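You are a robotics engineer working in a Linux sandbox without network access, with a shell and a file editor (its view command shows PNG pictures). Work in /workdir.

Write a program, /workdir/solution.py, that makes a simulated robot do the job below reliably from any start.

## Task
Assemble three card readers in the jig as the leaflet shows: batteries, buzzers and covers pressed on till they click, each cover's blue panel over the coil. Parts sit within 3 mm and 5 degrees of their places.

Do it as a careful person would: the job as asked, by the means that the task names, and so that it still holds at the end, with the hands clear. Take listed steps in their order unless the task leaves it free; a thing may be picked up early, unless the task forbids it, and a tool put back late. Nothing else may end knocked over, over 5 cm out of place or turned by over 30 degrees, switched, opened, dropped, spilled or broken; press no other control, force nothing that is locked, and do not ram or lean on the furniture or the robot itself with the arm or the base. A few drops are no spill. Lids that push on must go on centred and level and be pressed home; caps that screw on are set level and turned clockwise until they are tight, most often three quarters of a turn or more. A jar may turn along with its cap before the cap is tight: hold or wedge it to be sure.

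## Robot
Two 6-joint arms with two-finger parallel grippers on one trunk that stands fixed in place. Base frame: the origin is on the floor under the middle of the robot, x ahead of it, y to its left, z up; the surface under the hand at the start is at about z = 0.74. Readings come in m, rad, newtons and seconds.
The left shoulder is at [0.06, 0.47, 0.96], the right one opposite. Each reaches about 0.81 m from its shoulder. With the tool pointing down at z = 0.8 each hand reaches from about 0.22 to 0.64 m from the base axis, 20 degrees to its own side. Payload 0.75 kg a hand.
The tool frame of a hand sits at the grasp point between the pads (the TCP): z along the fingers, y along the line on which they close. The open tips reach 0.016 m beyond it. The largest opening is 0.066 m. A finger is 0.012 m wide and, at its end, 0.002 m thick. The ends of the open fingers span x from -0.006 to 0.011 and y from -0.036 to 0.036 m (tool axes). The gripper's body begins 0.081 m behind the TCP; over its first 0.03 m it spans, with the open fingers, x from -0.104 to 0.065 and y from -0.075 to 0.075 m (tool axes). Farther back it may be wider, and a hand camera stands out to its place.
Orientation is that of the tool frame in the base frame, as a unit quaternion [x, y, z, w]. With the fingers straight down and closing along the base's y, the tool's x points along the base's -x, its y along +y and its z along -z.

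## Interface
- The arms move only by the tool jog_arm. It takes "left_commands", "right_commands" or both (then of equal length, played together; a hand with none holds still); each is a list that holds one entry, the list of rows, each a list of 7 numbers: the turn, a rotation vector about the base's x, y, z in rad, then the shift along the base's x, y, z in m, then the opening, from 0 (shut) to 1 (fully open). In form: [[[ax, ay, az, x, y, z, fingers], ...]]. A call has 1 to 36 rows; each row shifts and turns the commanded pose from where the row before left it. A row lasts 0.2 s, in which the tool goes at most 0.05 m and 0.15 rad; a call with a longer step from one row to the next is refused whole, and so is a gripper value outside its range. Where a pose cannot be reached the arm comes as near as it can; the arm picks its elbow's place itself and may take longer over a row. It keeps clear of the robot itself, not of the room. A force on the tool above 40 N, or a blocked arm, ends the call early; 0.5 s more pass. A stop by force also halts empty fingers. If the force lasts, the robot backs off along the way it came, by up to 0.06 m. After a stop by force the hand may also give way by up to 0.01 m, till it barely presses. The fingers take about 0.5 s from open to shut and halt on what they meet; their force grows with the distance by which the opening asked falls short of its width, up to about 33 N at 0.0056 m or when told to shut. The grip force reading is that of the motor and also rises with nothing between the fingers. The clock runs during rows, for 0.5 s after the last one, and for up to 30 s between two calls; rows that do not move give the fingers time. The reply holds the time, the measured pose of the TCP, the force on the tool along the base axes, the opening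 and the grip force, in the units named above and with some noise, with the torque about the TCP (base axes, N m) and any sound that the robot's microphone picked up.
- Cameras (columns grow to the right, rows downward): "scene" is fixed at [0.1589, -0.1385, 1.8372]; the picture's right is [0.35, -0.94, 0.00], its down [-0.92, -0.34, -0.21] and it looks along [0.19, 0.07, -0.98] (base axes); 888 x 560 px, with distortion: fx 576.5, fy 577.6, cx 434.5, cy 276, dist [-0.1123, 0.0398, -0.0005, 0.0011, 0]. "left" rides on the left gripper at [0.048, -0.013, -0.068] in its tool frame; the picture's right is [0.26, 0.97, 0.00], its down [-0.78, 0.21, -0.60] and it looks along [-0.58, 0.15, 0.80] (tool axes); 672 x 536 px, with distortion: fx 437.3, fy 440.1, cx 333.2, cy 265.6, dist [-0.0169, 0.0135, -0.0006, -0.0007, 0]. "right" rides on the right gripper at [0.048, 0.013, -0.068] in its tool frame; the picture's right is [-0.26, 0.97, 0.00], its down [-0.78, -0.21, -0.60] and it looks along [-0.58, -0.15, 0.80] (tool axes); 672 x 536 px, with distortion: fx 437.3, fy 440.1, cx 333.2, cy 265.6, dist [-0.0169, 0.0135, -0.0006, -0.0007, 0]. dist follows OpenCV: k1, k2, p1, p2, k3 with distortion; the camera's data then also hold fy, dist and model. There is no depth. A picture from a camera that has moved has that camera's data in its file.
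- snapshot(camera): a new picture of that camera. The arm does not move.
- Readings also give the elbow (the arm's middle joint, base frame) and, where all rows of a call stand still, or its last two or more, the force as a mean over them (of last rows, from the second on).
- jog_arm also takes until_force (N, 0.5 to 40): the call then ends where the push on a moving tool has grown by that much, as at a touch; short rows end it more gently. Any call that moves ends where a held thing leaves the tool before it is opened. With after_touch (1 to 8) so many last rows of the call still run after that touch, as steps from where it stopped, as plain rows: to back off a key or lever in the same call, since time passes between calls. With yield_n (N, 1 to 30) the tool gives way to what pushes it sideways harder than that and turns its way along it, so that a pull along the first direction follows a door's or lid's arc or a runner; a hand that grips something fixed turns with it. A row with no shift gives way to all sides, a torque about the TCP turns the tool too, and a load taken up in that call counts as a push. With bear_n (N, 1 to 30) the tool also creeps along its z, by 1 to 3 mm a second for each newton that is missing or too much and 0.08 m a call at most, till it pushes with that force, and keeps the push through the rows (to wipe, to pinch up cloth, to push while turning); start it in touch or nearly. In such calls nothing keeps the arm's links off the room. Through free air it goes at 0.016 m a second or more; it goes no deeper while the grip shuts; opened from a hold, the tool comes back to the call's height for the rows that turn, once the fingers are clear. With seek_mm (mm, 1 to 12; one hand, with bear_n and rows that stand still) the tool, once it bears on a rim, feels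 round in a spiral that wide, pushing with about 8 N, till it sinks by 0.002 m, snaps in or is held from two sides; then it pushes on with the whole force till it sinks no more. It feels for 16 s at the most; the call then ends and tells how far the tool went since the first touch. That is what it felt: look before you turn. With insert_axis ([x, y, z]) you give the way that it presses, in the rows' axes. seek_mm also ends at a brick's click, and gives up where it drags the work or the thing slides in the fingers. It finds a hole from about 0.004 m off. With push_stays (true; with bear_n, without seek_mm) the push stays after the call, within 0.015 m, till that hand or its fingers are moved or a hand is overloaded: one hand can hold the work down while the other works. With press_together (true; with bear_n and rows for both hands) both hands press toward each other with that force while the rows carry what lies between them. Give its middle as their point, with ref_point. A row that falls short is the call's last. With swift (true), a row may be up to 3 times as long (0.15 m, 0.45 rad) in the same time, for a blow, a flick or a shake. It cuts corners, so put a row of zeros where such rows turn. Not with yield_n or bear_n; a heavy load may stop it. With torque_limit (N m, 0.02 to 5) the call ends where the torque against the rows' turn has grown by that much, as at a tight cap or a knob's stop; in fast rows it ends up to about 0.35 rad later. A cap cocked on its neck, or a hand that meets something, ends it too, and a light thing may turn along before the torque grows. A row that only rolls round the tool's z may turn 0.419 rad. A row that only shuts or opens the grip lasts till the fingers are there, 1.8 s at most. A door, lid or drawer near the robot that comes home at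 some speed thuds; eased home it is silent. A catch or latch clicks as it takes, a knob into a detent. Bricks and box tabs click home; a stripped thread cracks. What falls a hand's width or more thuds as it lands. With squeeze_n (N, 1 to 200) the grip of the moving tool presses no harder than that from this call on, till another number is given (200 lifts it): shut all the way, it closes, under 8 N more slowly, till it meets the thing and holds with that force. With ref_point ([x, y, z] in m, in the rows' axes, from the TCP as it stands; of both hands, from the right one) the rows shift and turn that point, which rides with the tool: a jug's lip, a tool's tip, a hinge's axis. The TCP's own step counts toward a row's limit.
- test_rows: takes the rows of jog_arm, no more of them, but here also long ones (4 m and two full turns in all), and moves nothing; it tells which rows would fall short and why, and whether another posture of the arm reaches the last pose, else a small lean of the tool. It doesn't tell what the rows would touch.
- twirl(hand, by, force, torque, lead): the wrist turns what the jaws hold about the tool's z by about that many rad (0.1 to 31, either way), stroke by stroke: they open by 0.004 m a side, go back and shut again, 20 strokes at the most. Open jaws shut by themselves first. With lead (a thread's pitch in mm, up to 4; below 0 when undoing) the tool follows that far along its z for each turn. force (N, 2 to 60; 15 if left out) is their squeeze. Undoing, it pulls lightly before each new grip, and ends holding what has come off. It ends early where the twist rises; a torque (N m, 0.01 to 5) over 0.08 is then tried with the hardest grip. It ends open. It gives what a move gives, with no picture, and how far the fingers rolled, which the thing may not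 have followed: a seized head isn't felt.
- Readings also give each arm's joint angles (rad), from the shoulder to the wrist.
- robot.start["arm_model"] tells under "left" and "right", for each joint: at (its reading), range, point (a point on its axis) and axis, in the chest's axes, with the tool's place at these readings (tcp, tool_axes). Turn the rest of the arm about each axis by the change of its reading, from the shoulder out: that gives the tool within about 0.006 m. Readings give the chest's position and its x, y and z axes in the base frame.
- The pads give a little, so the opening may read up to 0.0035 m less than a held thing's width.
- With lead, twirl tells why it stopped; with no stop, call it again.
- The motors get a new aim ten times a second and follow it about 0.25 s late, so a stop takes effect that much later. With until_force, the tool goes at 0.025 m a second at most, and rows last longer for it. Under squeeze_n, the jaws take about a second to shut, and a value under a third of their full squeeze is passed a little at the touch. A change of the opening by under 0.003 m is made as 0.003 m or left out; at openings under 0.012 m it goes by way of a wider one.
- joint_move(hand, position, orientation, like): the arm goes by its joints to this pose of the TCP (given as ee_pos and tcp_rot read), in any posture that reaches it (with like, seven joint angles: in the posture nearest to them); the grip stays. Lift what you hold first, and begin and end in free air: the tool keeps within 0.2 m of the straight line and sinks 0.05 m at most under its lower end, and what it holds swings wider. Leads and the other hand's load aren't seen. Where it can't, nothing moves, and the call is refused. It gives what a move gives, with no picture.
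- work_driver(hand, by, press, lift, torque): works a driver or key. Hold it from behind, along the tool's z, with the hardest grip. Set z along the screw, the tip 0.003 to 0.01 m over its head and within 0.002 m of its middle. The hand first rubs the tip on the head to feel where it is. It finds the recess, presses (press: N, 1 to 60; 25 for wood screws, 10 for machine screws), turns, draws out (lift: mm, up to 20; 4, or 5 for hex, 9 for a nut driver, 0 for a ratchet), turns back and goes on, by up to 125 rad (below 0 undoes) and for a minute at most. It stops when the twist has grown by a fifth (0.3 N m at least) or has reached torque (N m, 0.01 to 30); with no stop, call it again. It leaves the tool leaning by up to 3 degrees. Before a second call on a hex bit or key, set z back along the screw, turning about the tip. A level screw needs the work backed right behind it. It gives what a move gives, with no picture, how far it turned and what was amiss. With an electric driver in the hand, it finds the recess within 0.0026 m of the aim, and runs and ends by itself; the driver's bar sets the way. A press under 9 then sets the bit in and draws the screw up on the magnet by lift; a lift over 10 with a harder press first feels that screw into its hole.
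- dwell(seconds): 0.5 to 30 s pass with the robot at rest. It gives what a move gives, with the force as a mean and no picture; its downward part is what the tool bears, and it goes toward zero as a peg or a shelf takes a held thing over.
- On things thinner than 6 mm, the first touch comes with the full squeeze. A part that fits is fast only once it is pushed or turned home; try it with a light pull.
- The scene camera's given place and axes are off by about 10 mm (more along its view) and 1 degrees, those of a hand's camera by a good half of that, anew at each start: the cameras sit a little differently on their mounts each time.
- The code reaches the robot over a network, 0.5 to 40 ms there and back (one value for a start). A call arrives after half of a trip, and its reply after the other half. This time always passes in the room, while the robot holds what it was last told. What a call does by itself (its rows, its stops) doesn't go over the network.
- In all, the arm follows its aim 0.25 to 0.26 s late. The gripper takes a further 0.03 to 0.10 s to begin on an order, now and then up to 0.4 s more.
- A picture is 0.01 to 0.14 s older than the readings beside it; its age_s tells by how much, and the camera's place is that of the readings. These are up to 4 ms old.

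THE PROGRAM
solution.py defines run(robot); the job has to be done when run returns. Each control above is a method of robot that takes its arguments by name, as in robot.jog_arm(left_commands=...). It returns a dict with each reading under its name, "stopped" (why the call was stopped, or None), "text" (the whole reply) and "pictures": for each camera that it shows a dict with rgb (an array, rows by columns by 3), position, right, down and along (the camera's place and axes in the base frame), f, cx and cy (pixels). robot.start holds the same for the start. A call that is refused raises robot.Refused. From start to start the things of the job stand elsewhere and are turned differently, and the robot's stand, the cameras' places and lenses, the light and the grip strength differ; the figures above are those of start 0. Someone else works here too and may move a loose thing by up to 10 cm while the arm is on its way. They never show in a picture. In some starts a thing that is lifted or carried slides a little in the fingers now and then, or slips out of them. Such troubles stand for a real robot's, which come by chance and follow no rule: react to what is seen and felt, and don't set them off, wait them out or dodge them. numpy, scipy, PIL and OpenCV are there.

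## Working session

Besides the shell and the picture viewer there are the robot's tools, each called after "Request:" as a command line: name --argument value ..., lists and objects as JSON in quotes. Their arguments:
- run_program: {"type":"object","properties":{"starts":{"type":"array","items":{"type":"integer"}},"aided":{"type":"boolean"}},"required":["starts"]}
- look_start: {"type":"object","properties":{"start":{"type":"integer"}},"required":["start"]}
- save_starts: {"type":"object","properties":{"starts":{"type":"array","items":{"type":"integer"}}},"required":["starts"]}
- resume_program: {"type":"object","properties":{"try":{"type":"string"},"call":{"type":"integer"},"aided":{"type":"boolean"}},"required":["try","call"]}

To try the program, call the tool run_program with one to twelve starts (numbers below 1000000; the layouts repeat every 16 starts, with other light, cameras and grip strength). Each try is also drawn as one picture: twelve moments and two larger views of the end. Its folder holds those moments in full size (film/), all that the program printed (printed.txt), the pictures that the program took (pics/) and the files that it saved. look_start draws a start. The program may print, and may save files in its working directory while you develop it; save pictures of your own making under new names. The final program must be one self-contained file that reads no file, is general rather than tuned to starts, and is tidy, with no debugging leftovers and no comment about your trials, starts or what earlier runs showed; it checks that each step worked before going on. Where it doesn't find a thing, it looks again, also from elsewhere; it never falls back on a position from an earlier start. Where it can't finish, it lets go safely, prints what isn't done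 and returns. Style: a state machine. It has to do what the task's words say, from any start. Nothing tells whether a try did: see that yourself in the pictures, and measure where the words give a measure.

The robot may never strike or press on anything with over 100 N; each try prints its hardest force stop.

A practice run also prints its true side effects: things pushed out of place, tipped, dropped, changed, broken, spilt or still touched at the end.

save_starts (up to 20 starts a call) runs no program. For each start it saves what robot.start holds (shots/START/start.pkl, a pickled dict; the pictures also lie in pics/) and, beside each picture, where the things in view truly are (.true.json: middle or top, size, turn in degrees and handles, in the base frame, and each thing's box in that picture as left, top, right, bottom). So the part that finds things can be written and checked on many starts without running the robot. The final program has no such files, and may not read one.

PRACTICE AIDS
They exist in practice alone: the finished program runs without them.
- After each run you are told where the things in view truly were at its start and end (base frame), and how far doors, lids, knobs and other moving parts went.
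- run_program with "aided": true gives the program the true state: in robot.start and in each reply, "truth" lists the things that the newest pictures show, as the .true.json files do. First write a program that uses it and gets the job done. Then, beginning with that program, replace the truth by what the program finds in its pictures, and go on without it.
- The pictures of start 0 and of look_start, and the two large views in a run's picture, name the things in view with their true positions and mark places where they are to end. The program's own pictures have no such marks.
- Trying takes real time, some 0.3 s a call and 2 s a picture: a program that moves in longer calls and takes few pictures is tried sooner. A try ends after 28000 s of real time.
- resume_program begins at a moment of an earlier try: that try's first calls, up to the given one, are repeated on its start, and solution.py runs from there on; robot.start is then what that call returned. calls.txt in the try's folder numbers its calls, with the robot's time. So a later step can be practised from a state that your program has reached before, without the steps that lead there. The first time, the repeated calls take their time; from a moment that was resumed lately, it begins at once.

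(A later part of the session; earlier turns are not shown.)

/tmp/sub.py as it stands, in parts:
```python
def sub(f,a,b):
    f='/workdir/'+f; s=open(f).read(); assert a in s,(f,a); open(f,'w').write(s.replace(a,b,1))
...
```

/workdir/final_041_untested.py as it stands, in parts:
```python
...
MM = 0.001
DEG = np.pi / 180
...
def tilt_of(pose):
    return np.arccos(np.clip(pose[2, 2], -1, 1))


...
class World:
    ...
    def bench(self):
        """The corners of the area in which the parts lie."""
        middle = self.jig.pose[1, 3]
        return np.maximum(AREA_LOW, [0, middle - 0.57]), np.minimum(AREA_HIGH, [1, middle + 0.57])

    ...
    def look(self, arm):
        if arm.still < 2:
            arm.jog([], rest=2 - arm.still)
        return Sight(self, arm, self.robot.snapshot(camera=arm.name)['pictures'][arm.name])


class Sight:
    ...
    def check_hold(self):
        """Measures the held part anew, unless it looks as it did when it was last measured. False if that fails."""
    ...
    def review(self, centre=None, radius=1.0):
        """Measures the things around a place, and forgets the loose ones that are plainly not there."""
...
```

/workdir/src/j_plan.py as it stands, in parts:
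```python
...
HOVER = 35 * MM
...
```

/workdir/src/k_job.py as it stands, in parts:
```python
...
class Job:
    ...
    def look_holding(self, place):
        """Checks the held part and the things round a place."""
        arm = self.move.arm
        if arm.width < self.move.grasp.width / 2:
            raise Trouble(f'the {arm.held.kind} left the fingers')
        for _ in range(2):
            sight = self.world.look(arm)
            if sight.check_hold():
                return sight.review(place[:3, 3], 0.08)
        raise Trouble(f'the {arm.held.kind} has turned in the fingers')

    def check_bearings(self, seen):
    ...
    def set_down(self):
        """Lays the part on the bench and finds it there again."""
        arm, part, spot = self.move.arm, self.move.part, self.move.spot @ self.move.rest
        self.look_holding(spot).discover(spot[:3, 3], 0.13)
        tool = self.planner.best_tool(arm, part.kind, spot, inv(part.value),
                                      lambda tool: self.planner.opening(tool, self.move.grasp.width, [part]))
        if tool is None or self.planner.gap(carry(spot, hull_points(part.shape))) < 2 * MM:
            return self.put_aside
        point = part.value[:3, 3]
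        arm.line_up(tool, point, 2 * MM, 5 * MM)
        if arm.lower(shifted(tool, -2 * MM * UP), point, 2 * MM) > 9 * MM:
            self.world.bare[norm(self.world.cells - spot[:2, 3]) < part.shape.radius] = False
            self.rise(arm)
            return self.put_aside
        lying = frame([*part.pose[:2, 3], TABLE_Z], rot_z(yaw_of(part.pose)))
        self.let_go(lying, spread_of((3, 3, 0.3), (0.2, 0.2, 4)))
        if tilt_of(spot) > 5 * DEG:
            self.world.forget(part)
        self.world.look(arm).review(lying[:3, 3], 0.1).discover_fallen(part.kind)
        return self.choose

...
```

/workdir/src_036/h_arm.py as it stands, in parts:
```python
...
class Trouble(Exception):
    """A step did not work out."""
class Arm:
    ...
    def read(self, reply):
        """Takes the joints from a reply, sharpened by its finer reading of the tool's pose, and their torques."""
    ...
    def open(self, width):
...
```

```bash
cd /workdir && cat src/j_plan.py
```

```text
# ---------------------------------------------------------------- planning

HOVER = 35 * MM
JIG_TO_WALL = 0.238
STAGING_COST, RESCUE_COST, DRAGGING_COST = 6.0, 20.0, 25.0
ROOMY, TIGHT = 1.5 * MM, 0.5 * MM

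# Where a part is gripped, in mm: (yaw of the hand, width) pairs, places along it, lowest tip, rolls in degrees.
GRIPS = {
    'chassis': (((90, 54), (270, 54)), (0, -20, 20), 1.4, (0, -5, 5)),
    'board': (((90, 42), (270, 42)), (-3, -7, 2), 0.3, (0,)),
    'battery': (((90, 18), (0, 32)), (0,), 7.6, (0, -10, 10)),
    'buzzer': (((0, 16),), (0,), 7.6, (0,)),
    'cover': (((90, 54), (270, 54)), (0, -20, 20), 6.0, (0, -6, 6, -12, 12)),
}
AWKWARD_GRIPS = {
    'chassis': (((90, 54), (270, 54)), (0, -15, 15, -30, 30, -42, 42), 3.0, (0, -10, 10)),
    'board': (((90, 42), (270, 42), (0, 56), (180, 56)), (-3, -12, -21, 5), 1.2, (0, -10, 10, -20, 20)),
    'battery': (((90, 18), (0, 32)), (0, -4, 4), 7.0, (0, -10, 10)),
    'buzzer': (((0, 16),), (0,), 7.0, (0, -10, 10)),
    'cover': (((90, 54), (270, 54)), (0, -15, 15, -30, 30, -42, 42), 11.0, (0, -10, 10)),
}

# How a part that lay askew may be let go: its slant in degrees, its height in mm, and the cost of that.
RESTS = dict.fromkeys(SMALL, ((0, 0, 0), (12, 0, 0.5), (24, 0, 2), (90, 0, 12), (102, 0, 12.5), (114, 0, 14),
                              (180, 0, 24)))
RESTS.update(dict.fromkeys(LARGE, ((0, 0, 0), (50, 0, 8), (60, 0, 9), (70, 0, 12), (180, 0, 42))))
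RESTS['board'] = (0, 0, 0), (50, 35, 8), (62, 25, 9), (62, 35, 11), (62, 45, 14), (180, 0, 42)
PRESS_POINTS = {'chassis': (0, 10, 11.9), 'board': (0, -4, 4.4), 'battery': (0, 0, 14), 'buzzer': (0, 0, 14),
                'cover': (0, 0, 21)}


def rim_points(outline, z, spacing):
    """Points round a polygon at a height, all in mm, as metres."""
    runs = [np.linspace(a, b, int(norm(b - a) / spacing) + 2)[:-1] for a, b in zip(outline, np.roll(outline, -1, 0))]
    points = np.vstack(runs)
    return np.c_[points, np.full(len(points), z)] * MM


def finger_points(opening):
    half = np.vstack([rim_points(finger_section(opening / MM, back), 16 - back, 3 + back / 4)
                      for back in (0, 2, 4, 7, 10, 14, 19, 25, 32, 40, 50, 62)])
    return np.vstack([half, half * [1, -1, 1]])


BODY_POINTS = np.vstack([rim_points(rect(-30, 65, -75, 75), -81, 10), rim_points(rect(-102, -30, -25, 25), -95, 10),
                         rim_points(rect(-111, 65, -25, 25), -117, 12), rim_points(rect(-45, 65, -75, 75), -125, 15),
                         rim_points(circle(0, 0, 55, 12), -200, 40)])
HAND_CORNERS = np.vstack([rim_points(rect(-2, 9, -35, 35), 16, 99), BODY_POINTS])
HAND_CORNERS = HAND_CORNERS[ConvexHull(HAND_CORNERS).vertices]


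def hull_points(shape):
    outline = rect(shape.low[0], shape.high[0], shape.low[1], shape.high[1]) / MM
    return np.vstack([rim_points(outline, z / MM, 8) for z in (shape.low[2], shape.high[2])])


def view_cost(tools):
    """Leaning hands and grazing views are both worse."""
    lean = np.arccos(np.clip(-tools[..., 2, 2], -1, 1))
    slant = np.arccos(np.clip(0.47 * tools[..., 2, 0] - 0.88 * tools[..., 2, 2], -1, 1))
    return (lean / (35 * DEG)) ** 2 + (np.maximum(slant - 45 * DEG, 0) / (18 * DEG)) ** 2


class Grasp:
    """The tool's pose in a part's frame as the fingers close, and once the part has settled between them."""

    def __init__(self, yaw, pitch, roll, width, along, lowest):
        def placed(rotation):
            pose = frame(rotation=rotation)
            tips = carry(pose, finger_points(width))[:, 2].min()
            place = along * np.abs([np.cos(yaw), np.sin(yaw)])
            return frame(np.r_[place - carry(pose, TIP - 2 * MM * UP)[:2], lowest - tips], rotation)

        self.pose, self.held, self.width = placed(hand_down(yaw, pitch, roll)), placed(hand_down(yaw, pitch)), width
        self.oddness = (roll / (5 * DEG)) ** 2 + (along / 0.016) ** 2
        self.cost = view_cost(self.held) + self.oddness


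def grasps_of(sides, places, lowest, rolls):
    return [Grasp(yaw * DEG, pitch * DEG, roll * DEG, width * MM, along * MM, lowest * MM)
            for yaw, width in sides for pitch in range(-40, 51, 5) for roll in rolls for along in places]


def tilts_of(kind):
    """Level and slightly tilted poses in which a part can be let go in its seat, each with its cost."""
    tilts = [(0.0, np.eye(4))]
    for turn in np.array([[2, 0, 0], [4, 0, 0], [0, 3, 0], [0, 6, 0]]) * DEG:
        lift = np.abs(turn) @ SHAPES[kind].high[[1, 0, 2]]
        if lift < 2.3 * MM:
            tilts += [(1.5 + 0.8 * (lift / MM) ** 2, frame(lift * UP, spin(way * turn))) for way in (1, -1)]
    return sorted(tilts, key=lambda tilt: tilt[0])


def rests_of(kind, axis):
    """Poses in which a part can be let go on the bench, turned about one of its axes, each with its cost."""
    return [(cost, shifted(SHAPES[kind].resting(spin(angle * DEG * way * axis)), height * MM * UP))
            for angle, height, cost in RESTS[kind] for way in ((1, -1) if angle % 180 else (1,))]


def tumbles_of(kind, axis):
    """The turns after which a part offers the same width to fingers that close along one of its axes."""
    turns = np.outer([0, 0.5, 1, 1.5], axis) if kind in SMALL else np.outer([0, 1], np.cross(axis, UP))
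    return [SHAPES[kind].turned(spin(np.pi * turn)) for turn in turns]


def lookouts_of(arm):
    """Poses high over the near half of the bench."""
    poses = [frame([x, y * arm.side, z], hand_down(yaw * DEG, pitch * DEG))
             for x in (0.22, 0.29, 0.36, 0.43) for y in np.arange(0.06, 0.6, 0.1)
             for z, pitch in ((1.0, -24), (0.95, -12), (0.95, 0), (0.95, 12)) for yaw in (-60, 0, 60)]
    return [pose for pose in poses if arm.reaches(pose, -0.1) and carry(pose, BODY_POINTS)[:, 0].max() < 0.55]


class Move:
    """Takes a part to a seat or, with none, to a spot on the bench; with no grasp, by dragging it.

    `rest` is the part's pose on the spot, `lie` its pose in the seat as it is let go."""

    def __init__(self, cost, arm, part, grasp=None, turn=None, seat=None, spot=None, rest=np.eye(4)):
        self.cost, self.arm, self.part, self.grasp, self.turn = cost, arm, part, grasp, turn
        self.seat, self.spot, self.rest, self.lie = seat, spot, rest, None

    @property
    def tool(self):
        return self.part.pose @ self.turn @ self.grasp.pose


class Planner:
    """Weighs the ways to grip, carry and set down a part. A cost is infinite where a way is barred."""

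    def __init__(self, world):
        self.world = world
        self.grasps = {kind: grasps_of(*grips) for kind, grips in GRIPS.items()}
        self.turns = {kind: np.array([frame(rotation=rot_z(2 * np.pi * k / count)) for k in range(count)])
                      for kind, count in SYMMETRY.items()}
        self.tilts = {kind: tilts_of(kind) for kind in GRIPS}
        self.fingers, self.setbacks = {}, []
        self.lookouts = [(arm, pose) for arm in world.arms for pose in lookouts_of(arm)]

    def room(self, points):
        """How far each point is from the robot's platform, the bases of its arms and the wall behind the bench."""
        x, y, z = np.moveaxis(points, -1, 0)
        platform = np.maximum(x - 0.18, z - 0.835)
        bases = np.maximum(np.hypot(x - 0.06, np.abs(y) - 0.47) - 0.13, z - 1)
        wall = JIG_TO_WALL - carry(inv(levelled(self.world.jig.pose)), points)[..., 1]
        return np.minimum(np.minimum(platform, bases), wall)

    def gap(self, points, skip=()):
        """The least distance of some points from the known things, up to 2 cm."""
        gap, low, high = 0.02, points.min(0), points.max(0)
        for thing in self.world.things:
            if thing not in skip and not isinstance(thing.parent, Arm):
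                pose = thing.pose
                middle = carry(pose, thing.shape.middle)
                margin = 0.006 + min(thing.doubt, 0.03) if thing.kind == 'leaflet' else 0
                if norm(middle - np.clip(middle, low, high)) < thing.shape.radius + 0.02 + margin:
                    gap = min(gap, thing.shape.distance(carry(inv(pose), points), 0.02 + margin) - margin)
        return gap

    def finger_gap(self, tool, opening, skip=()):
        key = round(opening / MM)
        if key not in self.fingers:
            self.fingers[key] = finger_points(key * MM)
        return self.gap(carry(tool, self.fingers[key]), skip)

    def body_gap(self, tool, skip=()):
        points = carry(tool, BODY_POINTS)
        return min(self.gap(points, skip), points[:, 2].min() - TABLE_Z)

    def opening(self, tool, width, skip, margin=ROOMY):
        """The widest useful opening at which the hand fits round a part on the bench, or None."""
        if self.body_gap(tool, skip) < 6 * MM or self.room(carry(tool, HAND_CORNERS)).min() < 8 * MM:
            return None
        for spare in (12, 8, 5):
            opening = min(width + spare * MM, WIDEST)
            gap = self.finger_gap(tool, opening, skip)
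            if gap > ROOMY:
                break
        return opening if gap > margin else None

    def grip_opening(self, tool, width, part, margin=ROOMY):
        """The same for a hand that is to come straight down round a part, which may lie askew."""
        tips = carry(tool, TIP + np.outer([-1, 1], [0, width / 2 + 6 * MM, 0]))
        fits = tips[:, 2].min() > TABLE_Z - 2 * MM and abs(tool[2, 1]) < np.sin(25 * DEG)
        return self.opening(tool, width, [part], margin) if fits else None

    def fits_seat(self, tool, width, skip, margin=0.4 * MM):
        """The jaws overshoot as they open, and a fingertip that strikes a thin wall may jam in it."""
        return self.body_gap(tool, skip) > 3.6 * MM + margin and all(
            self.finger_gap(tool, width + spare, skip) > margin for spare in (0, 8 * MM))

    def release_opening(self, arm, width):
        """How far the fingers can open from the part that they hold."""
        openings = [min(width + spare * MM, WIDEST) for spare in (12, 8, 6)]
        return next((opening for opening in openings if self.finger_gap(arm.pose, opening) > MM), width + 4 * MM)

    def strain(self, arm, tools):
        """How near the arm is to its limits, or to where it had trouble; infinite where it cannot work."""
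        joints, above = arm.solve(tools), tools.copy()
        above[..., 2, 3] += HOVER
        room = self.room(HAND_CORNERS @ tools[..., :3, :3].swapaxes(-1, -2) + tools[..., None, :3, 3]).min(-1)
        _, shoulder, elbow, _, pitch, roll = np.moveaxis(joints, -1, 0)
        excess = [3 * (shoulder - 1.1), 0.9 - elbow, 3 * (0.65 - elbow), elbow - 2.35, 0.6 - pitch, pitch - 1.9,
                  np.abs(roll) - 2.6, 20 * (0.035 - room)]
        strain = ((np.maximum(excess, 0) / 0.25) ** 2).sum(0)
        for pose in [pose for hand, pose in self.setbacks if hand is arm]:
            turned = 3 - (tools[..., :3, :3] * pose[:3, :3]).sum((-1, -2))
            strain = strain + 1.5 * np.exp(-(norm(tools[..., :2, 3] - pose[:2, 3]) / 0.04) ** 2 - turned / 0.07)
        return np.where(arm.reaches(tools) & arm.reaches(above) & (room > 0.012), strain, np.inf)

    def options(self, arm, kind, pose, held, fits):
        """For each grasp the cost and the best of the part's like turns, with the part at this pose.

        A part never sits in the fingers quite as planned, so poses at the very end of a joint's range cost more."""
        grasps, turns = self.grasps[kind], self.turns[kind]
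        tools = pose @ turns[:, None] @ np.array([grasp.held if held else grasp.pose for grasp in grasps])
        strains = self.strain(arm, tools) + 2 * ~arm.reaches(tools, -0.02)
        costs, best = np.full(len(grasps), np.inf), np.zeros(len(grasps), int)
        for g in np.flatnonzero(np.isfinite(strains).any(0)):
            for t in np.argsort(strains[:, g]):
                if np.isfinite(strains[t, g]) and fits(tools[t, g], grasps[g].width):
                    costs[g], best[g] = strains[t, g], t
                    break
        return costs, best

    def spots(self, part):
        """Poses for a part on the bench as [place, yaw], how cramped each is, and where small parts are in the way."""
        world = self.world
        free = world.bare.astype(np.uint8)
        movable = [thing for thing in world.things if thing.loose and thing.kind in ('battery', 'buzzer')] + [part]
        for thing in sorted(world.things, key=lambda thing: thing not in movable):
            covered = fill_shape(np.zeros_like(free), thing.shape, thing.pose,
                                 lambda points: (points[:, :2] - AREA_LOW) / MAP_CELL)
            if thing not in movable:
                free[covered > 0] = 0
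            elif thing.pose[2, 3] < TABLE_Z + 2 * MM:
                free[cv2.dilate(covered, np.ones((5, 5), np.uint8)) > 0] = 1
        room = cv2.distanceTransform(np.pad(free, 1), cv2.DIST_L2, 5)[1:-1, 1:-1] * MAP_CELL
        half = part.shape.high[:2]
        places = world.cells[::2, ::2][room[::2, ::2] > half[0] + 0.01]
        poses = np.array([frame([0, 0, TABLE_Z], rot_z(yaw)) for yaw in np.arange(24) * 15 * DEG])
        poses = np.repeat(poses[None], len(places), 0)
        poses[..., :2, 3] = places[:, None]
        outline = rim_points(rect(*np.outer(half / MM, [-1, 1]).ravel()), 0, 12)
        points = poses[..., None, :2, 3] + outline[:, :2] @ poses[..., :2, :2].swapaxes(-1, -2)
        cells = np.clip(np.round((points - AREA_LOW) / MAP_CELL).astype(int), 0, np.array(room.shape[::-1]) - 1)
        room, blocked = room[cells[..., 1], cells[..., 0]].min(-1), {}
        for thing in movable:
            if thing is not part:
                local = ((thing.middle[:2] - poses[..., :2, 3])[..., None, :] @ poses[..., :2, :2])[..., 0, :]
                gap = norm(np.maximum(np.abs(local) - half, 0)) - norm(thing.shape.high[:2])
                blocked[thing] = gap < 0.008
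                room = np.where(blocked[thing], room, np.minimum(room, gap + 0.006))
        return poses, np.where(room > 0.011, (np.maximum(0.028 - room, 0) / 0.012) ** 2, np.inf), blocked

    def via_spots(self, kind, poses, usable, ends):
        """The cheapest grasp between each spot and one end of a journey: its cost, arm and number."""
        grasps, count = self.grasps[kind], SYMMETRY[kind]
        best = np.full(usable.shape + (3,), np.inf)
        for a, (arm, costs) in enumerate(zip(self.world.arms, ends)):
            near = usable & (norm(poses[..., :3, 3] - arm.kinematics.shoulder) < 0.8)
            leans = {}
            for g in np.argsort(costs)[:np.isfinite(costs).sum()]:
                leans.setdefault(tuple(np.round(grasps[g].held[:3, :3].ravel(), 3)), g)
            for g in leans.values():
                cost = np.full(usable.shape, np.inf)
                cost[near] = costs[g] + self.strain(arm, poses[near] @ grasps[g].held)
                cost = np.tile(cost.reshape(len(cost), count, -1).min(1), count)
                better = cost < best[..., 0]
                best[better] = np.c_[cost[better], np.tile([a, g], (better.sum(), 1))]
        return best

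    def picks(self, part):
        return [self.options(arm, part.kind, part.pose, False,
                             lambda *hand: not part.tumbled and self.grip_opening(*hand, part))
                for arm in self.world.arms]

    def drops(self, seat, parts):
        """For each arm and each grasp the cost of putting a part into a seat."""
        own = np.array([grasp.cost for grasp in self.grasps[seat.kind]])
        costs = np.full((len(self.world.arms), len(own)), np.inf)
        for cost, tilt in self.tilts[seat.kind]:
            if costs.min() > 2 * cost:
                costs = np.minimum(costs, [cost + own + self.options(
                    arm, seat.kind, seat.pose @ tilt, True, lambda *hand: self.fits_seat(*hand, parts))[0]
                    for arm in self.world.arms])
        return costs

    def next_move(self, parts, seats):
        """The cheapest way to bring one of these parts to one of these seats, or nearer to it."""
        kind, arms = parts[0].kind, self.world.arms
        grasps, turns = self.grasps[kind], self.turns[kind]
        picks = {part: self.picks(part) for part in parts}
        drops = {seat: self.drops(seat, parts) for seat in seats}
        moves = []
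        for part in parts:
            for seat in seats:
                for arm, (costs, best), drop in zip(arms, picks[part], drops[seat]):
                    totals = costs + drop + 2 * part.failures
                    g = np.argmin(totals)
                    moves.append(Move(totals[g], arm, part, grasps[g], turns[best[g]], seat))
        if min(move.cost for move in moves) > STAGING_COST:
            for part in parts:
                moves += self.to_bench(part, picks[part], np.min(list(drops.values()), 0))
        if min(move.cost for move in moves) == np.inf:
            for part in parts:
                moves += self.to_bench(part, picks[part], liking=self.liking_for_the_middle)
        if min(move.cost for move in moves) > DRAGGING_COST:
            for part in parts:
                if np.min([costs for costs, _ in picks[part]]) > STAGING_COST or not part.level:
                    moves += self.rescues(part) + (self.drags(part) if part.level else [])
        move = min(moves, key=lambda move: move.cost)
        return move if np.isfinite(move.cost) else None

    def liking_for_the_middle(self, part, places):
        distances = norm(places - [0.33, 0])
        return np.where(distances < norm(part.middle[:2] - [0.33, 0]) - 0.05, 10 * distances, np.inf)

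    def to_bench(self, part, picks, drops=None, liking=None):
        """A move to a spot from which one of `drops` follows, or to one that is liked; a list of one move or none.

        If a small part lies on the best spot, the move is the one that puts that part aside."""
        kind, arms, grasps = part.kind, self.world.arms, self.grasps[part.kind]
        poses, total, blocked = self.spots(part)
        total += sum(blocked.values()) * (1e3 if liking else STAGING_COST) + STAGING_COST + 2 * part.failures
        if liking:
            total += liking(part, poses[..., :2, 3])
        if not (total < 1e3).any():
            return []
        own = np.array([grasp.cost for grasp in grasps])
        legs = [self.via_spots(kind, poses, total < 1e3, [costs + 0.6 * own for costs, _ in picks])]
        if drops is not None:
            legs.append(self.via_spots(kind, poses, np.isfinite(legs[0][..., 0]), drops))
        total += sum(leg[..., 0] for leg in legs)
        for index in zip(*np.unravel_index(np.argsort(total, axis=None)[:600], total.shape)):
            if total[index] > 1e3:
                break
            spot, blockers = poses[index], [thing for thing, mask in blocked.items() if mask[index]]
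            hands = [leg[index][1:].astype(int) for leg in legs]
            if any(self.best_tool(arms[a], kind, spot, grasps[g].held,
                                  lambda tool: self.opening(tool, grasps[g].width, [part] + blockers)) is None
                   for a, g in hands):
                continue
            if not blockers:
                a, g = hands[0]
                return [Move(total[index], arms[a], part, grasps[g], self.turns[kind][picks[a][1][g]], spot=spot)]
            moves = self.to_bench(blockers[0], self.picks(blockers[0]), liking=lambda thing, places: np.where(
                norm(places - spot[:2, 3]) > 0.13, 8 * norm(places - thing.middle[:2]), np.inf))
            for move in moves:
                move.cost = total[index]
            return moves
        return []

    def awkward_picks(self, arm, part, grasps):
        """The best way to grip a part that lies anyhow for each slant of the hand on it: cost, grasp and turn."""
        tumbles = np.stack([tumbles_of(part.kind, grasp.held[:3, 1]) for grasp in grasps], 1)
        turns = self.turns[part.kind][:, None, None] @ tumbles
        tools = part.pose @ turns @ np.array([grasp.pose for grasp in grasps])
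        costs = self.strain(arm, tools) + view_cost(tools) + [0.3 * grasp.oddness for grasp in grasps]
        costs += (np.maximum(np.abs(tools[..., 2, 1]) - np.sin(13 * DEG), 0) / 0.08) ** 2
        picks = {}
        for t, q, g in zip(*np.unravel_index(np.argsort(costs, axis=None)[:(costs < 30).sum()], costs.shape)):
            slant, grasp = (q, *np.round(grasps[g].held[:3, :3].ravel(), 3)), grasps[g]
            if slant not in picks and self.grip_opening(tools[t, q, g], grasp.width, part, TIGHT):
                tight = self.grip_opening(tools[t, q, g], grasp.width, part) is None
                picks[slant] = costs[t, q, g] + 3 * tight, grasp, turns[t, q, g]
        return picks.values()

    def rescues(self, part):
        """A move that lays an awkward part on open bench, upright or nearer to it; a list of one move or none."""
        poses, cramped, blocked = self.spots(part)
        cramped += 1e3 * sum(blocked.values()) + 5 * norm(poses[..., :2, 3] - [0.35, 0]) + 2 * part.failures
        some = RANDOM.permutation(np.flatnonzero(cramped < 1e3))[:1500]
        poses, cramped = poses.reshape(-1, 4, 4)[some], cramped.ravel()[some]
        grasps = grasps_of(*AWKWARD_GRIPS[part.kind])
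        ways = [(cost + more + view_cost(rest @ turn @ grasp.held), arm, grasp, turn, rest)
                for arm in self.world.arms for cost, grasp, turn in self.awkward_picks(arm, part, grasps)
                for more, rest in rests_of(part.kind, (turn @ grasp.held)[:3, 1])]
        moves, least = [], 60.0
        for cost, arm, grasp, turn, rest in sorted(ways, key=lambda way: way[0]):
            if cost < least:
                tools = poses @ rest @ turn @ grasp.held
                costs = cost + cramped + self.strain(arm, tools) + (1 + poses[:, 0, :3] @ rest[:3, 2])
                for k in np.argsort(costs)[:min((costs < least).sum(), 20)]:
                    if self.opening(shifted(tools[k], -5 * MM * UP), grasp.width, [part]):
                        least = costs[k]
                        moves = [Move(RESCUE_COST + least, arm, part, grasp, turn, spot=poses[k], rest=rest)]
                        break
        return moves

    def drags(self, part):
        """A move that drags a part over the bench to where it is easier to grip; a list of one move or none."""
        poses, total, blocked = self.spots(part)
        shifts = (poses[..., :3, 3] - part.pose[:3, 3]) * [1, 1, 0]
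        usable = (poses[..., :3, 0] @ part.pose[:3, 0] > np.cos(8 * DEG)) & (np.abs(norm(shifts) - 0.065) < 0.035)
        own = np.array([grasp.cost for grasp in self.grasps[part.kind]])
        total += self.via_spots(part.kind, poses, usable, [own, own])[..., 0] + 20 * norm(shifts)
        total[~usable | (sum(blocked.values()) > 0)] = np.inf
        hull = carry(part.pose, hull_points(part.shape))
        tools = [self.press_tool(arm, part)[0] for arm in self.world.arms]
        for index in zip(*np.unravel_index(np.argsort(total, axis=None)[:np.isfinite(total).sum()], total.shape)):
            way = np.linspace(0, shifts[index], 5)[1:]
            if self.gap(np.vstack(hull + way[:, None]), [part]) < min(5 * MM, self.gap(hull, [part])):
                continue
            for arm, tool in zip(self.world.arms, tools):
                if tool is not None and all(np.isfinite(self.strain(arm, shifted(tool, shift)))
                                            and self.body_gap(shifted(tool, shift)) > 6 * MM for shift in way):
                    return [Move(DRAGGING_COST + total[index], arm, part, spot=poses[index])]
        return []

    def best_tool(self, arm, kind, pose, hold, fits):
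        """The tool's best pose, among a part's like turns, for the part at a pose with the tool at `hold` in it."""
        tools = pose @ self.turns[kind] @ hold
        strains = self.strain(arm, tools) + 0.02 * norm(arm.solve(tools) - arm.joints) + 20 * tools[:, 2, 1] ** 2
        return next((tools[k] for k in np.argsort(strains) if np.isfinite(strains[k]) and fits(tools[k])), None)

    def seat_tool(self, arm, seat, hold, width, skip=()):
        """The tool's pose that brings a part to its seat, a little tilted if need be."""
        best, least = None, np.inf
        for cost, tilt in self.tilts[seat.kind]:
            tool = None if cost > least else self.best_tool(arm, seat.kind, seat.pose @ tilt, hold,
                                                            lambda tool: self.fits_seat(tool, width, skip, -0.4 * MM))
            if tool is not None and cost + self.strain(arm, tool) < least:
                best, least = tool, cost + self.strain(arm, tool)
        return best

    def spot_for(self, arm, width, rest):
        """A spot on the bench where an arm can put down what it holds."""
        part = arm.held
        poses, costs, blocked = self.spots(part)
        tools = poses @ rest @ inv(part.value)
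        costs += self.strain(arm, tools) + 5 * norm(poses[..., :2, 3] - part.middle[:2]) + 1e3 * sum(blocked.values())
        for index in zip(*np.unravel_index(np.argsort(costs, axis=None)[:600], costs.shape)):
            if costs[index] < 1e3 and self.opening(tools[index], width, [part]):
                return poses[index]
        return None

    def press_tool(self, arm, part):
        """The tool's pose with the shut fingertips on a part, leaning along the arm, and the point that touches."""
        top = carry(part.pose, np.array(PRESS_POINTS[part.kind]) * MM)
        way, tips = top - arm.kinematics.shoulder, rim_points(rect(-1.5, 8.5, -1.6, 1.6), 16, 1)
        options = []
        for pitch in np.arange(0, 61, 5) * DEG:
            for twist in np.arange(-150, 151, 30) * DEG:
                rotation = hand_down(np.arctan2(way[1], way[0]), pitch) @ rot_z(twist)
                heights = tips @ rotation[2]
                point = tips[heights < heights.min() + 0.3 * MM].mean(0)
                tool = frame(top - rotation @ point, rotation)
                cost = 2 * self.strain(arm, tool) + (pitch / (25 * DEG)) ** 2 + 0.3 * abs(twist - arm.joints[5])
                options.append((cost, tool, point))
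        for cost, tool, point in sorted(options, key=lambda option: option[0]):
            if np.isfinite(cost) and self.body_gap(tool) > 8 * MM and self.finger_gap(tool, 0, [part]) > 2 * MM:
                return tool, point
        return None, None

    def arm_for(self, part):
        """The arm that reaches the top of a part with the least strain, or None."""
        tools = {arm: self.press_tool(arm, part)[0] for arm in self.world.arms}
        arms = [arm for arm, tool in tools.items() if tool is not None]
        return min(arms, key=lambda arm: self.strain(arm, tools[arm]), default=None)

    def lookout(self, arms, weights):
        """One of these arms and a pose, not used before, from which the most shows of the map's weighted cells."""
        world, windows = self.world, {}
        rays = np.dstack([*np.meshgrid(np.arange(-20, 21) / 25, np.arange(-16, 17) / 25), np.ones((33, 41))])
        for arm in arms:
            owners = first_hits([(fingers_shape(WIDEST), inv(arm.camera.value))], rays.reshape(-1, 3))[3]
            window = (owners.reshape(33, 41) < 0) & (np.abs(rays) < [0.75, 0.59, 2]).all(-1)
            windows[arm] = cv2.erode(window.astype(np.uint8), np.ones((3, 3), np.uint8))
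        weights = (weights * world.within(*world.bench()))[::4, ::4]
        points = np.dstack([world.cells[::4, ::4], np.full(weights.shape, TABLE_Z)])

        def gain(arm, pose):
            camera = pose @ arm.camera.value
            seen = carry(inv(camera), points)
            cells = np.clip(np.round(25 * seen[..., :2] / np.maximum(seen[..., 2:], 0.01)) + [20, 16], 0, [40, 32])
            shown = windows[arm][cells[..., 1].astype(int), cells[..., 0].astype(int)]
            return (weights * shown * world.clarity(camera[:3, 3], 4)).sum() * (0.6 if arm.parked else 1)

        gains = [gain(arm, pose) if arm in arms else -1 for arm, pose in self.lookouts]
        return self.lookouts.pop(int(np.argmax(gains)))

    def route(self, arm, goal):
        """Joint angles through which an arm reaches a pose, well clear of everything."""
        load = carry(arm.held.value, hull_points(arm.held.shape)) if arm.held else np.zeros((0, 3))
        hand = np.vstack([BODY_POINTS, finger_points(max(arm.width, arm.grip * WIDEST))[::3], load])

        def clearance(joints):
            points = carry(arm.tool(joints), hand)
            return min(self.gap(points), points[:, 2].min() - TABLE_Z - 0.02, self.room(points).min() - 0.005)

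        def drawn_in(pose, height, back):
            inward = unit(np.r_[arm.kinematics.shoulder[:2] - pose[:2, 3], 0])
            return shifted(pose, back * inward + max(height - pose[2, 3], 0) * UP)

        start, end = arm.pose, arm.solve(goal)
        needed, routes = min(0.016, clearance(arm.joints), clearance(end)) - 0.002, []
        for rise, back in ((None, 0), (0, 0), (0.025, 0), (0.05, 0.02), (0.07, 0.08), (0.1, 0.16)):
            height = min(max(start[2, 3], goal[2, 3]), 0.85) + (rise or 0)
            vias = [] if rise is None else [drawn_in(pose, height, back) for pose in (start, goal)]
            knots = [arm.joints] + [np.clip(arm.solve(via), JOINT_LOW, JOINT_HIGH) for via in vias] + [end]
            path = np.vstack([np.linspace(a, b, int(np.abs(b - a).max() / 0.06) + 3) for a, b in zip(knots, knots[1:])])
            routes.append((min(map(clearance, path)), knots[1:]))
            if routes[-1][0] >= needed:
                break
        return max(routes, key=lambda route: route[0])[1]
```

```bash
cd /workdir && python3 build.py final && cp solution.py final_041_untested.py && cp final_037.py solution.py && diff final_037.py final_041_untested.py; cat dev/sab3.py; cat build.py
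```

```text
built 2587 lines
543c543
< UNDERSIDE_PAINT = {'board': 'gloss'}
---
> UNDERSIDE_PAINT = {'chassis': 'grey', 'board': 'gloss', 'cover': 'white'}
1574a1575,1576
>                 if kind in LARGE and thing.tumbled:
>                     likely &= self.mottle(thing, self.view.pose @ fit.pose @ thing.shape.turned(rot_y(np.pi))) < PLAIN
1612a1615
> RESTS.update(dict.fromkeys(LARGE, ((0, 0, 0), (50, 0, 8), (60, 0, 9), (70, 0, 12), (180, 0, 42))))
1683c1686
<             for angle, height, cost in RESTS.get(kind, [(0, 0, 0)]) for way in ((1, -1) if angle % 180 else (1,))]
---
>             for angle, height, cost in RESTS[kind] for way in ((1, -1) if angle % 180 else (1,))]
2301a2305,2306
>             for part in parts:
>                 world.wonder(part.middle, 0.06)
# ======== dev: turns one chassis and one cover over, then assembles just those two
_init=Job.__init__
def _short(self,robot): _init(self,robot); self.seats=[self.seats[0],self.seats[12]]
Job.__init__=_short
_next=Planner.next_move; _flipped=[]
def _flip(self,parts,seats):
    k=parts[0].kind
    if k in _flipped: return _next(self,parts,seats)
    _flipped.append(k); old=RESTS[k]; RESTS[k]=((112,0,0),(120,0,0))
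    moves=sum((self.rescues(p) for p in parts),[]); RESTS[k]=old
    print('FLIP',k,len(moves))
    return min(moves,key=lambda m:m.cost) if moves else _next(self,parts,seats)
Planner.next_move=_flip
import glob,sys,re,pickle,base64,zlib
src=''.join(open(f).read() for f in sorted(glob.glob('/workdir/src/*.py')))
if 'final' not in sys.argv:
    job=src[src.index('    # States'):]
    names=[n for n in re.findall(r'    def (\w+)\(self\):',job)]
    src+='\nSTATES_DEV=%r\nRESUME=None\n'%names+open('/workdir/dev/rec.py').read()
    for a in sys.argv[1:]:
        if a.startswith('resume='):
            run,n,state=a[7:].split(':'); d=pickle.load(open(f'/workdir/runs/{run}/log.pkl','rb'))
            e=[e for e in d['log'] if e['n']==int(n)][0]
            src+='\nRESUME=(%r,%r,%r)\n'%(base64.b64encode(zlib.compress(e['dump'])),int(n)-1,state)
        else: src+='\n'+open(a).read()
open('/workdir/solution.py','w').write(src)
compile(src,'s','exec'); print('built',len(src.splitlines()),'lines')
```

```bash
cd /workdir && cp -r src src_041 && python3 - <<'E'
exec(open('dev/sub.py').read())
sub('src/k_job.py','''        """Checks the held part and the things round a place."""
        arm = self.move.arm
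        if arm.width < self.move.grasp.width / 2:
            raise Trouble(f'the {arm.held.kind} left the fingers')
        for _ in range(2):
            sight = self.world.look(arm)
            if sight.check_hold():
                return sight.review(place[:3, 3], 0.08)
        raise Trouble(f'the {arm.held.kind} has turned in the fingers')
''','''        """Checks the held part and the things round a place. A part that has turned goes back to the bench."""
        move, arm = self.move, self.move.arm
        if arm.width < move.grasp.width / 2:
            raise Trouble(f'the {arm.held.kind} left the fingers')
        for _ in range(2):
            sight = self.world.look(arm)
            if sight.check_hold() or move.turned:
                return sight.review(place[:3, 3], 0.08)
        move.turned = True
        raise Trouble(f'the {arm.held.kind} has turned in the fingers')
''')
sub('src/k_job.py','''2 * MM) > 9 * MM:
            self.world.bare''','''2 * MM) > (HOVER if self.move.turned else 9 * MM):
            self.world.bare''')
sub('src/k_job.py','''        if tilt_of(spot) > 5 * DEG:
''','''        if self.move.turned or tilt_of(spot) > 5 * DEG:
''')
sub('src/j_plan.py','''        self.seat, self.spot, self.rest, self.lie = seat, spot, rest, None
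''','''        self.seat, self.spot, self.rest, self.lie, self.turned = seat, spot, rest, None, False
''')
E
cat src/h_arm.py; grep -l "has turned in the fingers" runs/0{2,3,4}*/printed.txt
```

```text
# -------------------------------------------------------------------- arms

WIDEST = 0.066
TIP = np.array([3.5, 0, 16]) * MM

# A sinking arm draws in more finely than it reaches out, so it comes down at this slant from beyond its goal.
SLANT = 0.1

# Per joint: N m/rad; then in rad the reading less the aim in a forward turn, the play that friction leaves from there
# to a backward turn, without load and what the arm's weight adds, and how far the readings may be off.
STIFFNESS = np.array([43.0, 265.0, 227.0, 10.0, 37.0, 10.0])
LAG = np.array([-2.5, 5.5, 0, -2.5, -4.5, -2]) * 1e-3
PLAY = np.array([4.5, 1.5, 15, 4.5, 6.5, 3.5]) * 1e-3
PLAY_BY_WEIGHT = np.array([0, 36, 0, 0, 0, 0]) * 1e-3
OFFSET_SPREAD = np.array([25, 10, 12, 60, 25, 25]) * 1e-3
MOUNT_SPREAD = spread_of(3, 0.2)
OFFSET_DRIFT = np.array([0.4, 0.4, 0.6, 0.8, 0.8, 0.8]) * 1e-3

# The joints whose torque shows how much of their play is open: the torque in a forward turn, and rad per N m.
FELT = [1, 2, 4]
FORWARD_TORQUE = np.array([-0.3, -0.8, -0.2])
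TORQUE_BY_WEIGHT = np.array([-1.2, 0, 0])
GIVE = np.array([7.5, 8.8, 17]) * 1e-3

NUDGES = np.stack(np.meshgrid(*[np.arange(-14, 15) * 0.5 * MM] * 3), -1).reshape(-1, 3)
NUDGES = NUDGES[NUDGES[:, 2] < -0.7 * MM]


def weight_share(joints):
    """How much of its greatest torque the arm's weight puts on the shoulder."""
    return max(0.2, 0.62 * np.sin(joints[1] + UPPER_BEND) + 0.38 * np.sin(joints[1] + joints[2]))


def play_at(joints):
    return PLAY + PLAY_BY_WEIGHT * weight_share(joints)


def aim_for(joints, change):
    """The aim that brings the joints to rest here, against weight and friction, when they come by this change."""
    return joints - LAG - play_at(joints) * np.clip(0.5 - change / 0.0016, 0, 1)


class Trouble(Exception):
    """A step did not work out."""


class Arm:
    """One arm with its camera. Its value in the belief is what the true joint angles differ from the readings."""

    def __init__(self, robot, name, belief):
        self.robot, self.name, self.belief = robot, name, belief
        self.side = 1 if name == 'left' else -1
        start = robot.start
        self.kinematics = Kinematics(np.add(start['arm_model'][name]['point'][1], start['chest position']))
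        self.value, self.mount = np.zeros(6), Body(belief, frame(self.kinematics.shoulder), MOUNT_SPREAD)
        self.forget_errors()
        self.read(start)
        view = View(start['pictures'][name])
        self.camera = Body(belief, view.given, spread_of((5, 5, 10), 0.5), self)
        self.aim, self.sent, self.slack, self.grip, self.still = self.joints, self.joints, PLAY / 2, 1.0, 2
        self.held, self.hold_picture, self.clicked, self.miss = None, None, False, np.zeros(3)
        self.bench_colour, self.calibrated, self.parked, self.in_step = first_bench_colour(view), False, False, False

    def forget_errors(self):
        self.value = np.zeros(6)
        self.belief.reset(self, OFFSET_SPREAD)
        self.mount.put(frame(self.kinematics.shoulder), MOUNT_SPREAD)

    def read(self, reply):
        """Takes the joints from a reply, sharpened by its finer reading of the tool's pose, and their torques."""
        self.width, self.squeeze = reply[f'{self.name}_gripper_width'], reply[f'{self.name}_grip_force']
        joints = np.array(reply[f'{self.name}_joint angles'])[JOINT_SLOTS] * JOINT_SIGNS[self.name]
        told = frame(reply[f'{self.name}_ee_pos'], Rotation.from_quat(reply[f'{self.name}_tcp_rot']).as_matrix())
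        weights = np.repeat([6.0, 0.5], 3)
        rates = self.kinematics.jacobian(joints) * weights[:, None]
        error = pose_error(self.kinematics.tool(joints), told) * weights
        self.joints = joints + np.linalg.solve(rates.T @ rates + np.eye(6), rates.T @ error)
        rates, force = self.kinematics.jacobian(joints), reply[f'{self.name}_force']
        self.load = norm(force)
        torque = reply[f'{self.name}_torque'] - np.linalg.lstsq(rates[3:, 3:].T, rates[:3, 3:].T @ force, 0.05)[0]
        self.torques = (rates.T @ np.r_[force, torque])[FELT] - FORWARD_TORQUE - TORQUE_BY_WEIGHT * weight_share(joints)

    @property
    def borne(self):
        """The force with which something holds the sinking tool up."""
        wrist = self.kinematics.links(self.joints)[1][3]
        return -self.torques[0] / norm((wrist - self.kinematics.shoulder)[:2])

    @property
    def outward(self):
        return rot_z(self.joints[0])[:, 0]

    @property
    def misplacement(self):
        return self.mount.value @ frame(-self.kinematics.shoulder)

    def tool(self, joints):
        return self.misplacement @ self.kinematics.tool(joints + self.value)

    def solve(self, poses):
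        return self.kinematics.solve(inv(self.misplacement) @ poses) - self.value

    @property
    def pose(self):
        return self.tool(self.joints)

    def jacobian(self, point):
        return self.kinematics.jacobian(self.joints + self.value, point)

    def links(self, pose):
        rates = self.jacobian(pose[:3, 3])
        return [(self, np.vstack([pose[:3, :3].T @ rates[:3], pose[:3, :3].T @ rates[3:]]))] + self.mount.links(pose)

    def reaches(self, poses, slack=0.0):
        joints = self.solve(poses)
        return ((joints > JOINT_LOW - slack) & (joints < JOINT_HIGH + slack)).all(-1)

    def error(self, goal, point):
        """The shift of a point that rides with the tool, and the turn, that are left to a pose of the tool."""
        return pose_error(self.pose @ frame(point), goal @ frame(point))

    def order(self, control, **arguments):
        """Calls the robot, and notes how far each aim must go forward before its joint follows.

        A catch snaps as it takes and pops as it lets go."""
        before = self.joints
        try:
            reply = control(**arguments)
        except self.robot.Refused as refusal:
            self.in_step = False
            raise Trouble(f'the {self.name} arm refused a move: {refusal}')
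        self.read(reply)
        snap, pop = (str(reply.get('heard')).rfind(sound) for sound in ('snap', 'pop'))
        self.clicked = self.clicked if snap == pop else snap > pop
        moved, play = self.joints - before, play_at(self.joints)
        reckoned = np.clip(self.slack + moved - (self.aim - self.sent), 0, play)
        self.slack, self.sent = np.where(np.abs(moved) > 0.0008 + play / 10, play * (moved < 0), reckoned), self.aim
        self.slack[FELT] += np.where(np.abs(moved[FELT]) > 0.006, 0.2, 0.6) * (GIVE * self.torques - self.slack[FELT])
        self.slack = np.clip(self.slack, 0, play)
        self.belief.loosen(self, OFFSET_DRIFT * min(1.0, norm(moved)) ** 0.5)
        if reply['stopped'] or 'out of reach' in reply['text']:
            self.in_step = False
            raise Trouble(f'the {self.name} arm was stopped: {reply["stopped"] or "out of reach"}')

    def jog(self, rows, rest=0):
        """Plays rows of turn and shift, then waits `rest` rows."""
        self.still, rows = rest + (0 if rows else self.still), rows + [np.zeros(6)] * rest
        for first in range(0, len(rows), 36):
            commands = [[[*map(float, row), self.grip] for row in rows[first:first + 36]]]
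            self.order(self.robot.jog_arm, **{f'{self.name}_commands': commands})

    def sync(self):
        """Makes the robot's commanded pose known again, in free air."""
        self.aim, self.still = aim_for(np.clip(self.joints, JOINT_LOW, JOINT_HIGH), np.zeros(6)), 0
        pose = self.kinematics.tool(self.aim)
        self.order(self.robot.joint_move, hand=self.name, position=pose[:3, 3].tolist(),
                   orientation=Rotation.from_matrix(pose[:3, :3]).as_quat().tolist(),
                   like=np.insert(self.aim * JOINT_SIGNS[self.name], 2, 0).tolist())
        self.in_step = True

    def send(self, aims, rest=0, stride=0.04):
        """Moves the aim through these joint angles."""
        rows = []
        for aim in aims:
            aim = np.clip(aim, AIM_LOW, AIM_HIGH)
            whole = pose_error(self.kinematics.tool(self.aim), self.kinematics.tool(aim))
            count = int(max(norm(whole[:3]) / stride, norm(whole[3:]) / 0.13, np.abs(aim - self.aim).max() / 0.12)) + 1
            while True:
                poses = [self.kinematics.tool(joints) for joints in np.linspace(self.aim, aim, count + 1)]
                steps = np.array([np.roll(pose_error(a, b), 3) for a, b in zip(poses, poses[1:])])
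                if norm(steps[:, :3]).max() < 0.145 and norm(steps[:, 3:]).max() < 0.047:
                    break
                count += 1 + count // 8
            rows, self.aim = rows + list(steps), aim
        self.jog(rows, rest)

    def follow(self, path, rest=1, stride=0.04):
        """Goes through a list of joint angles."""
        changes = np.diff([self.joints, *path], axis=0)
        self.send([aim_for(joints, change) for joints, change in zip(path, changes)], rest, stride)

    def line(self, goal, rest=1):
        """Goes straight to a pose close by, to within some millimetres."""
        start, error = self.pose, pose_error(self.pose, goal)
        shares = np.linspace(0, 1, int(norm(error[:3]) / 0.012) + 2)[1:]
        poses = [frame(start[:3, 3] + k * error[:3], spin(k * error[3:]) @ start[:3, :3]) for k in shares]
        self.follow(list(self.solve(np.array(poses))), rest, stride=0.02)

    def slide(self, shift):
        """Shifts the aim without a turn, which the robot follows more finely than any other move."""
        self.aim = self.kinematics.solve(shifted(self.kinematics.tool(self.aim), shift))
        self.jog([np.r_[0, 0, 0, shift]])

    def nudge(self, error, point, room):
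        """Makes the one small downward slide that undoes most of an error, given the joints that friction holds.

        The tool may sink by `room`. Shoulder and elbow are kept ready to go on, for taking up play turns the hand."""
        changes = NUDGES @ np.linalg.inv(self.kinematics.jacobian(self.aim))[:, :3].T
        turns = np.clip(0, changes - self.slack, changes - self.slack + play_at(self.joints))
        moves, slack = turns @ self.jacobian(carry(self.pose, point)).T, self.slack - changes + turns
        misses = (error * [1, 1, 1, 0.5, 0.5, 0.5] - moves) * [1, 1, 0.45, 0.02, 0.02, 0.05]
        costs = np.c_[misses, np.maximum(-moves[:, 2] - room, 0), slack[:, 1:3] * [0.06, 0.035], 0.04 * changes]
        barred = ((self.aim + changes < AIM_LOW) | (self.aim + changes > AIM_HIGH)).any(1)
        if barred.all():
            raise Trouble(f'the {self.name} arm cannot sink any further')
        self.slide(NUDGES[np.argmin(norm(costs) + barred)])

    def lower(self, goal, point, stride, meet=0.0, way=UP):
        """Sinks in small steps to a pose, or till the tool rests on something. Returns the height left.

        It steers a point that rides with the tool onto the line `way` over the pose, to meet it at that height."""
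        stalls, error = 0, self.error(goal, point)
        for _ in range(30):
            height = -error[2]
            if height < 0.8 * MM:
                break
            drop = np.clip(height / 2, np.clip(height, 1.2 * MM, 2 * MM), stride)
            error[:2] += (height - drop) * way[:2]
            outward = error[:3] @ self.outward
            wanted = np.clip(outward + SLANT * max(height - drop - meet, 0), -0.45 * drop, 0.3 * drop)
            error[:3] += (wanted - outward) * self.outward
            error *= not stalls
            error[2] = -drop
            self.nudge(error, point, min(height, 1.5 * stride) + 0.4 * MM)
            error = self.error(goal, point)
            stalls = stalls + 1 if height + error[2] < 0.3 * drop and self.borne > 1.5 else 0
            if stalls >= 2 or self.borne > 5:
                self.slide(np.clip(self.borne - 1, 1.2, 6) * MM * UP)
                break
        return -error[2]

    def line_up(self, goal, point, tolerance, lead=4 * MM):
        """Comes down to `lead` over a pose in free air, on course to bring a point of the tool this close to it.

        It starts anew from above when it is off course, or when the elbow has too much play open to steer.
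        The arm misses its start much alike each time that it comes to one place, so that is made up for."""
        way = UP + SLANT * self.outward
        for attempt in range(5):
            error, allowed = self.error(goal, point), tolerance * (1 + attempt / 5)
            height = -error[2]
            astray = abs(error[:3] @ self.outward + SLANT * height) > allowed + 0.14 * max(height, 0)
            astray |= attempt == 0 and self.slack[2] > 0.009
            if astray or norm(error[3:] * [0.025, 0.025, 0.055]) > allowed or not MM < height < lead + 18 * MM:
                start = shifted(goal, (lead + 4 * MM) * way)
                self.line(shifted(start, self.miss + 11 * MM * way), rest=0)
                self.line(shifted(start, self.miss))
                self.miss = np.clip(self.miss + 0.6 * self.error(start, point)[:3], -4 * MM, 6 * MM)
            elif height < lead + MM and norm(error[:2]) < allowed + 1.5 * MM:
                break
            if self.lower(shifted(goal, min(lead, -self.error(goal, point)[2] - MM) * way), point, 5 * MM) > 1.5 * MM:
                break

    def lean(self, joints, point, force):
        """Pushes with a point of the tool, which rests on something at these joint angles.

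        The shoulder works against its friction; the other joints are left where theirs holds them best."""
        torque = self.kinematics.jacobian(joints + self.value, carry(self.pose, point))[:3].T @ force
        self.send([aim_for(joints, np.eye(6)[1] * torque * 0.002) + torque / STIFFNESS], rest=1, stride=0.006)

    def push_home(self, point, forces):
        """Pushes down harder and harder till a snap is heard, and then eases off without drawing the part back.

        A small part tips under a push that drifts, so each drift is met with a force the other way."""
        joints, start, aside = self.joints, carry(self.pose, point), np.zeros(3)
        for force in forces:
            self.lean(joints, point, aside - force * UP)
            drift = carry(self.pose, point) - start
            if self.clicked or self.load > 33 or norm(drift) > 5 * MM:
                break
            aside[:2] = np.clip(aside[:2] - 0.6 * drift[:2] / MM, -3, 3)
        self.lean(self.joints, point, np.zeros(3))

    def open(self, width):
        grip = float(np.clip(width / WIDEST, 0, 1))
        if grip != self.grip:
            self.grip = grip
            self.jog([], rest=1)
        for _ in range(2):
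            if grip > 0 and abs(self.width - grip * WIDEST) > 2.5 * MM:
                self.jog([], rest=2)
runs/020_start37/printed.txt
runs/022_start112/printed.txt
runs/025_start150/printed.txt
runs/040_start232/printed.txt
runs/041_start244/printed.txt
runs/041_start245/printed.txt
```

```bash
cd /workdir && python3 dev/lint.py; python3 build.py dev/sab3.py
```

```text
once: ['__str__']
attrs never read: set()
no docstring: ['jig_shape', 'chassis_shape', 'board_shape', 'prism', 'done', '__init__', '__init__', '__init__', '__init__', '__init__', '__init__']
2588 lines
built 2699 lines
```

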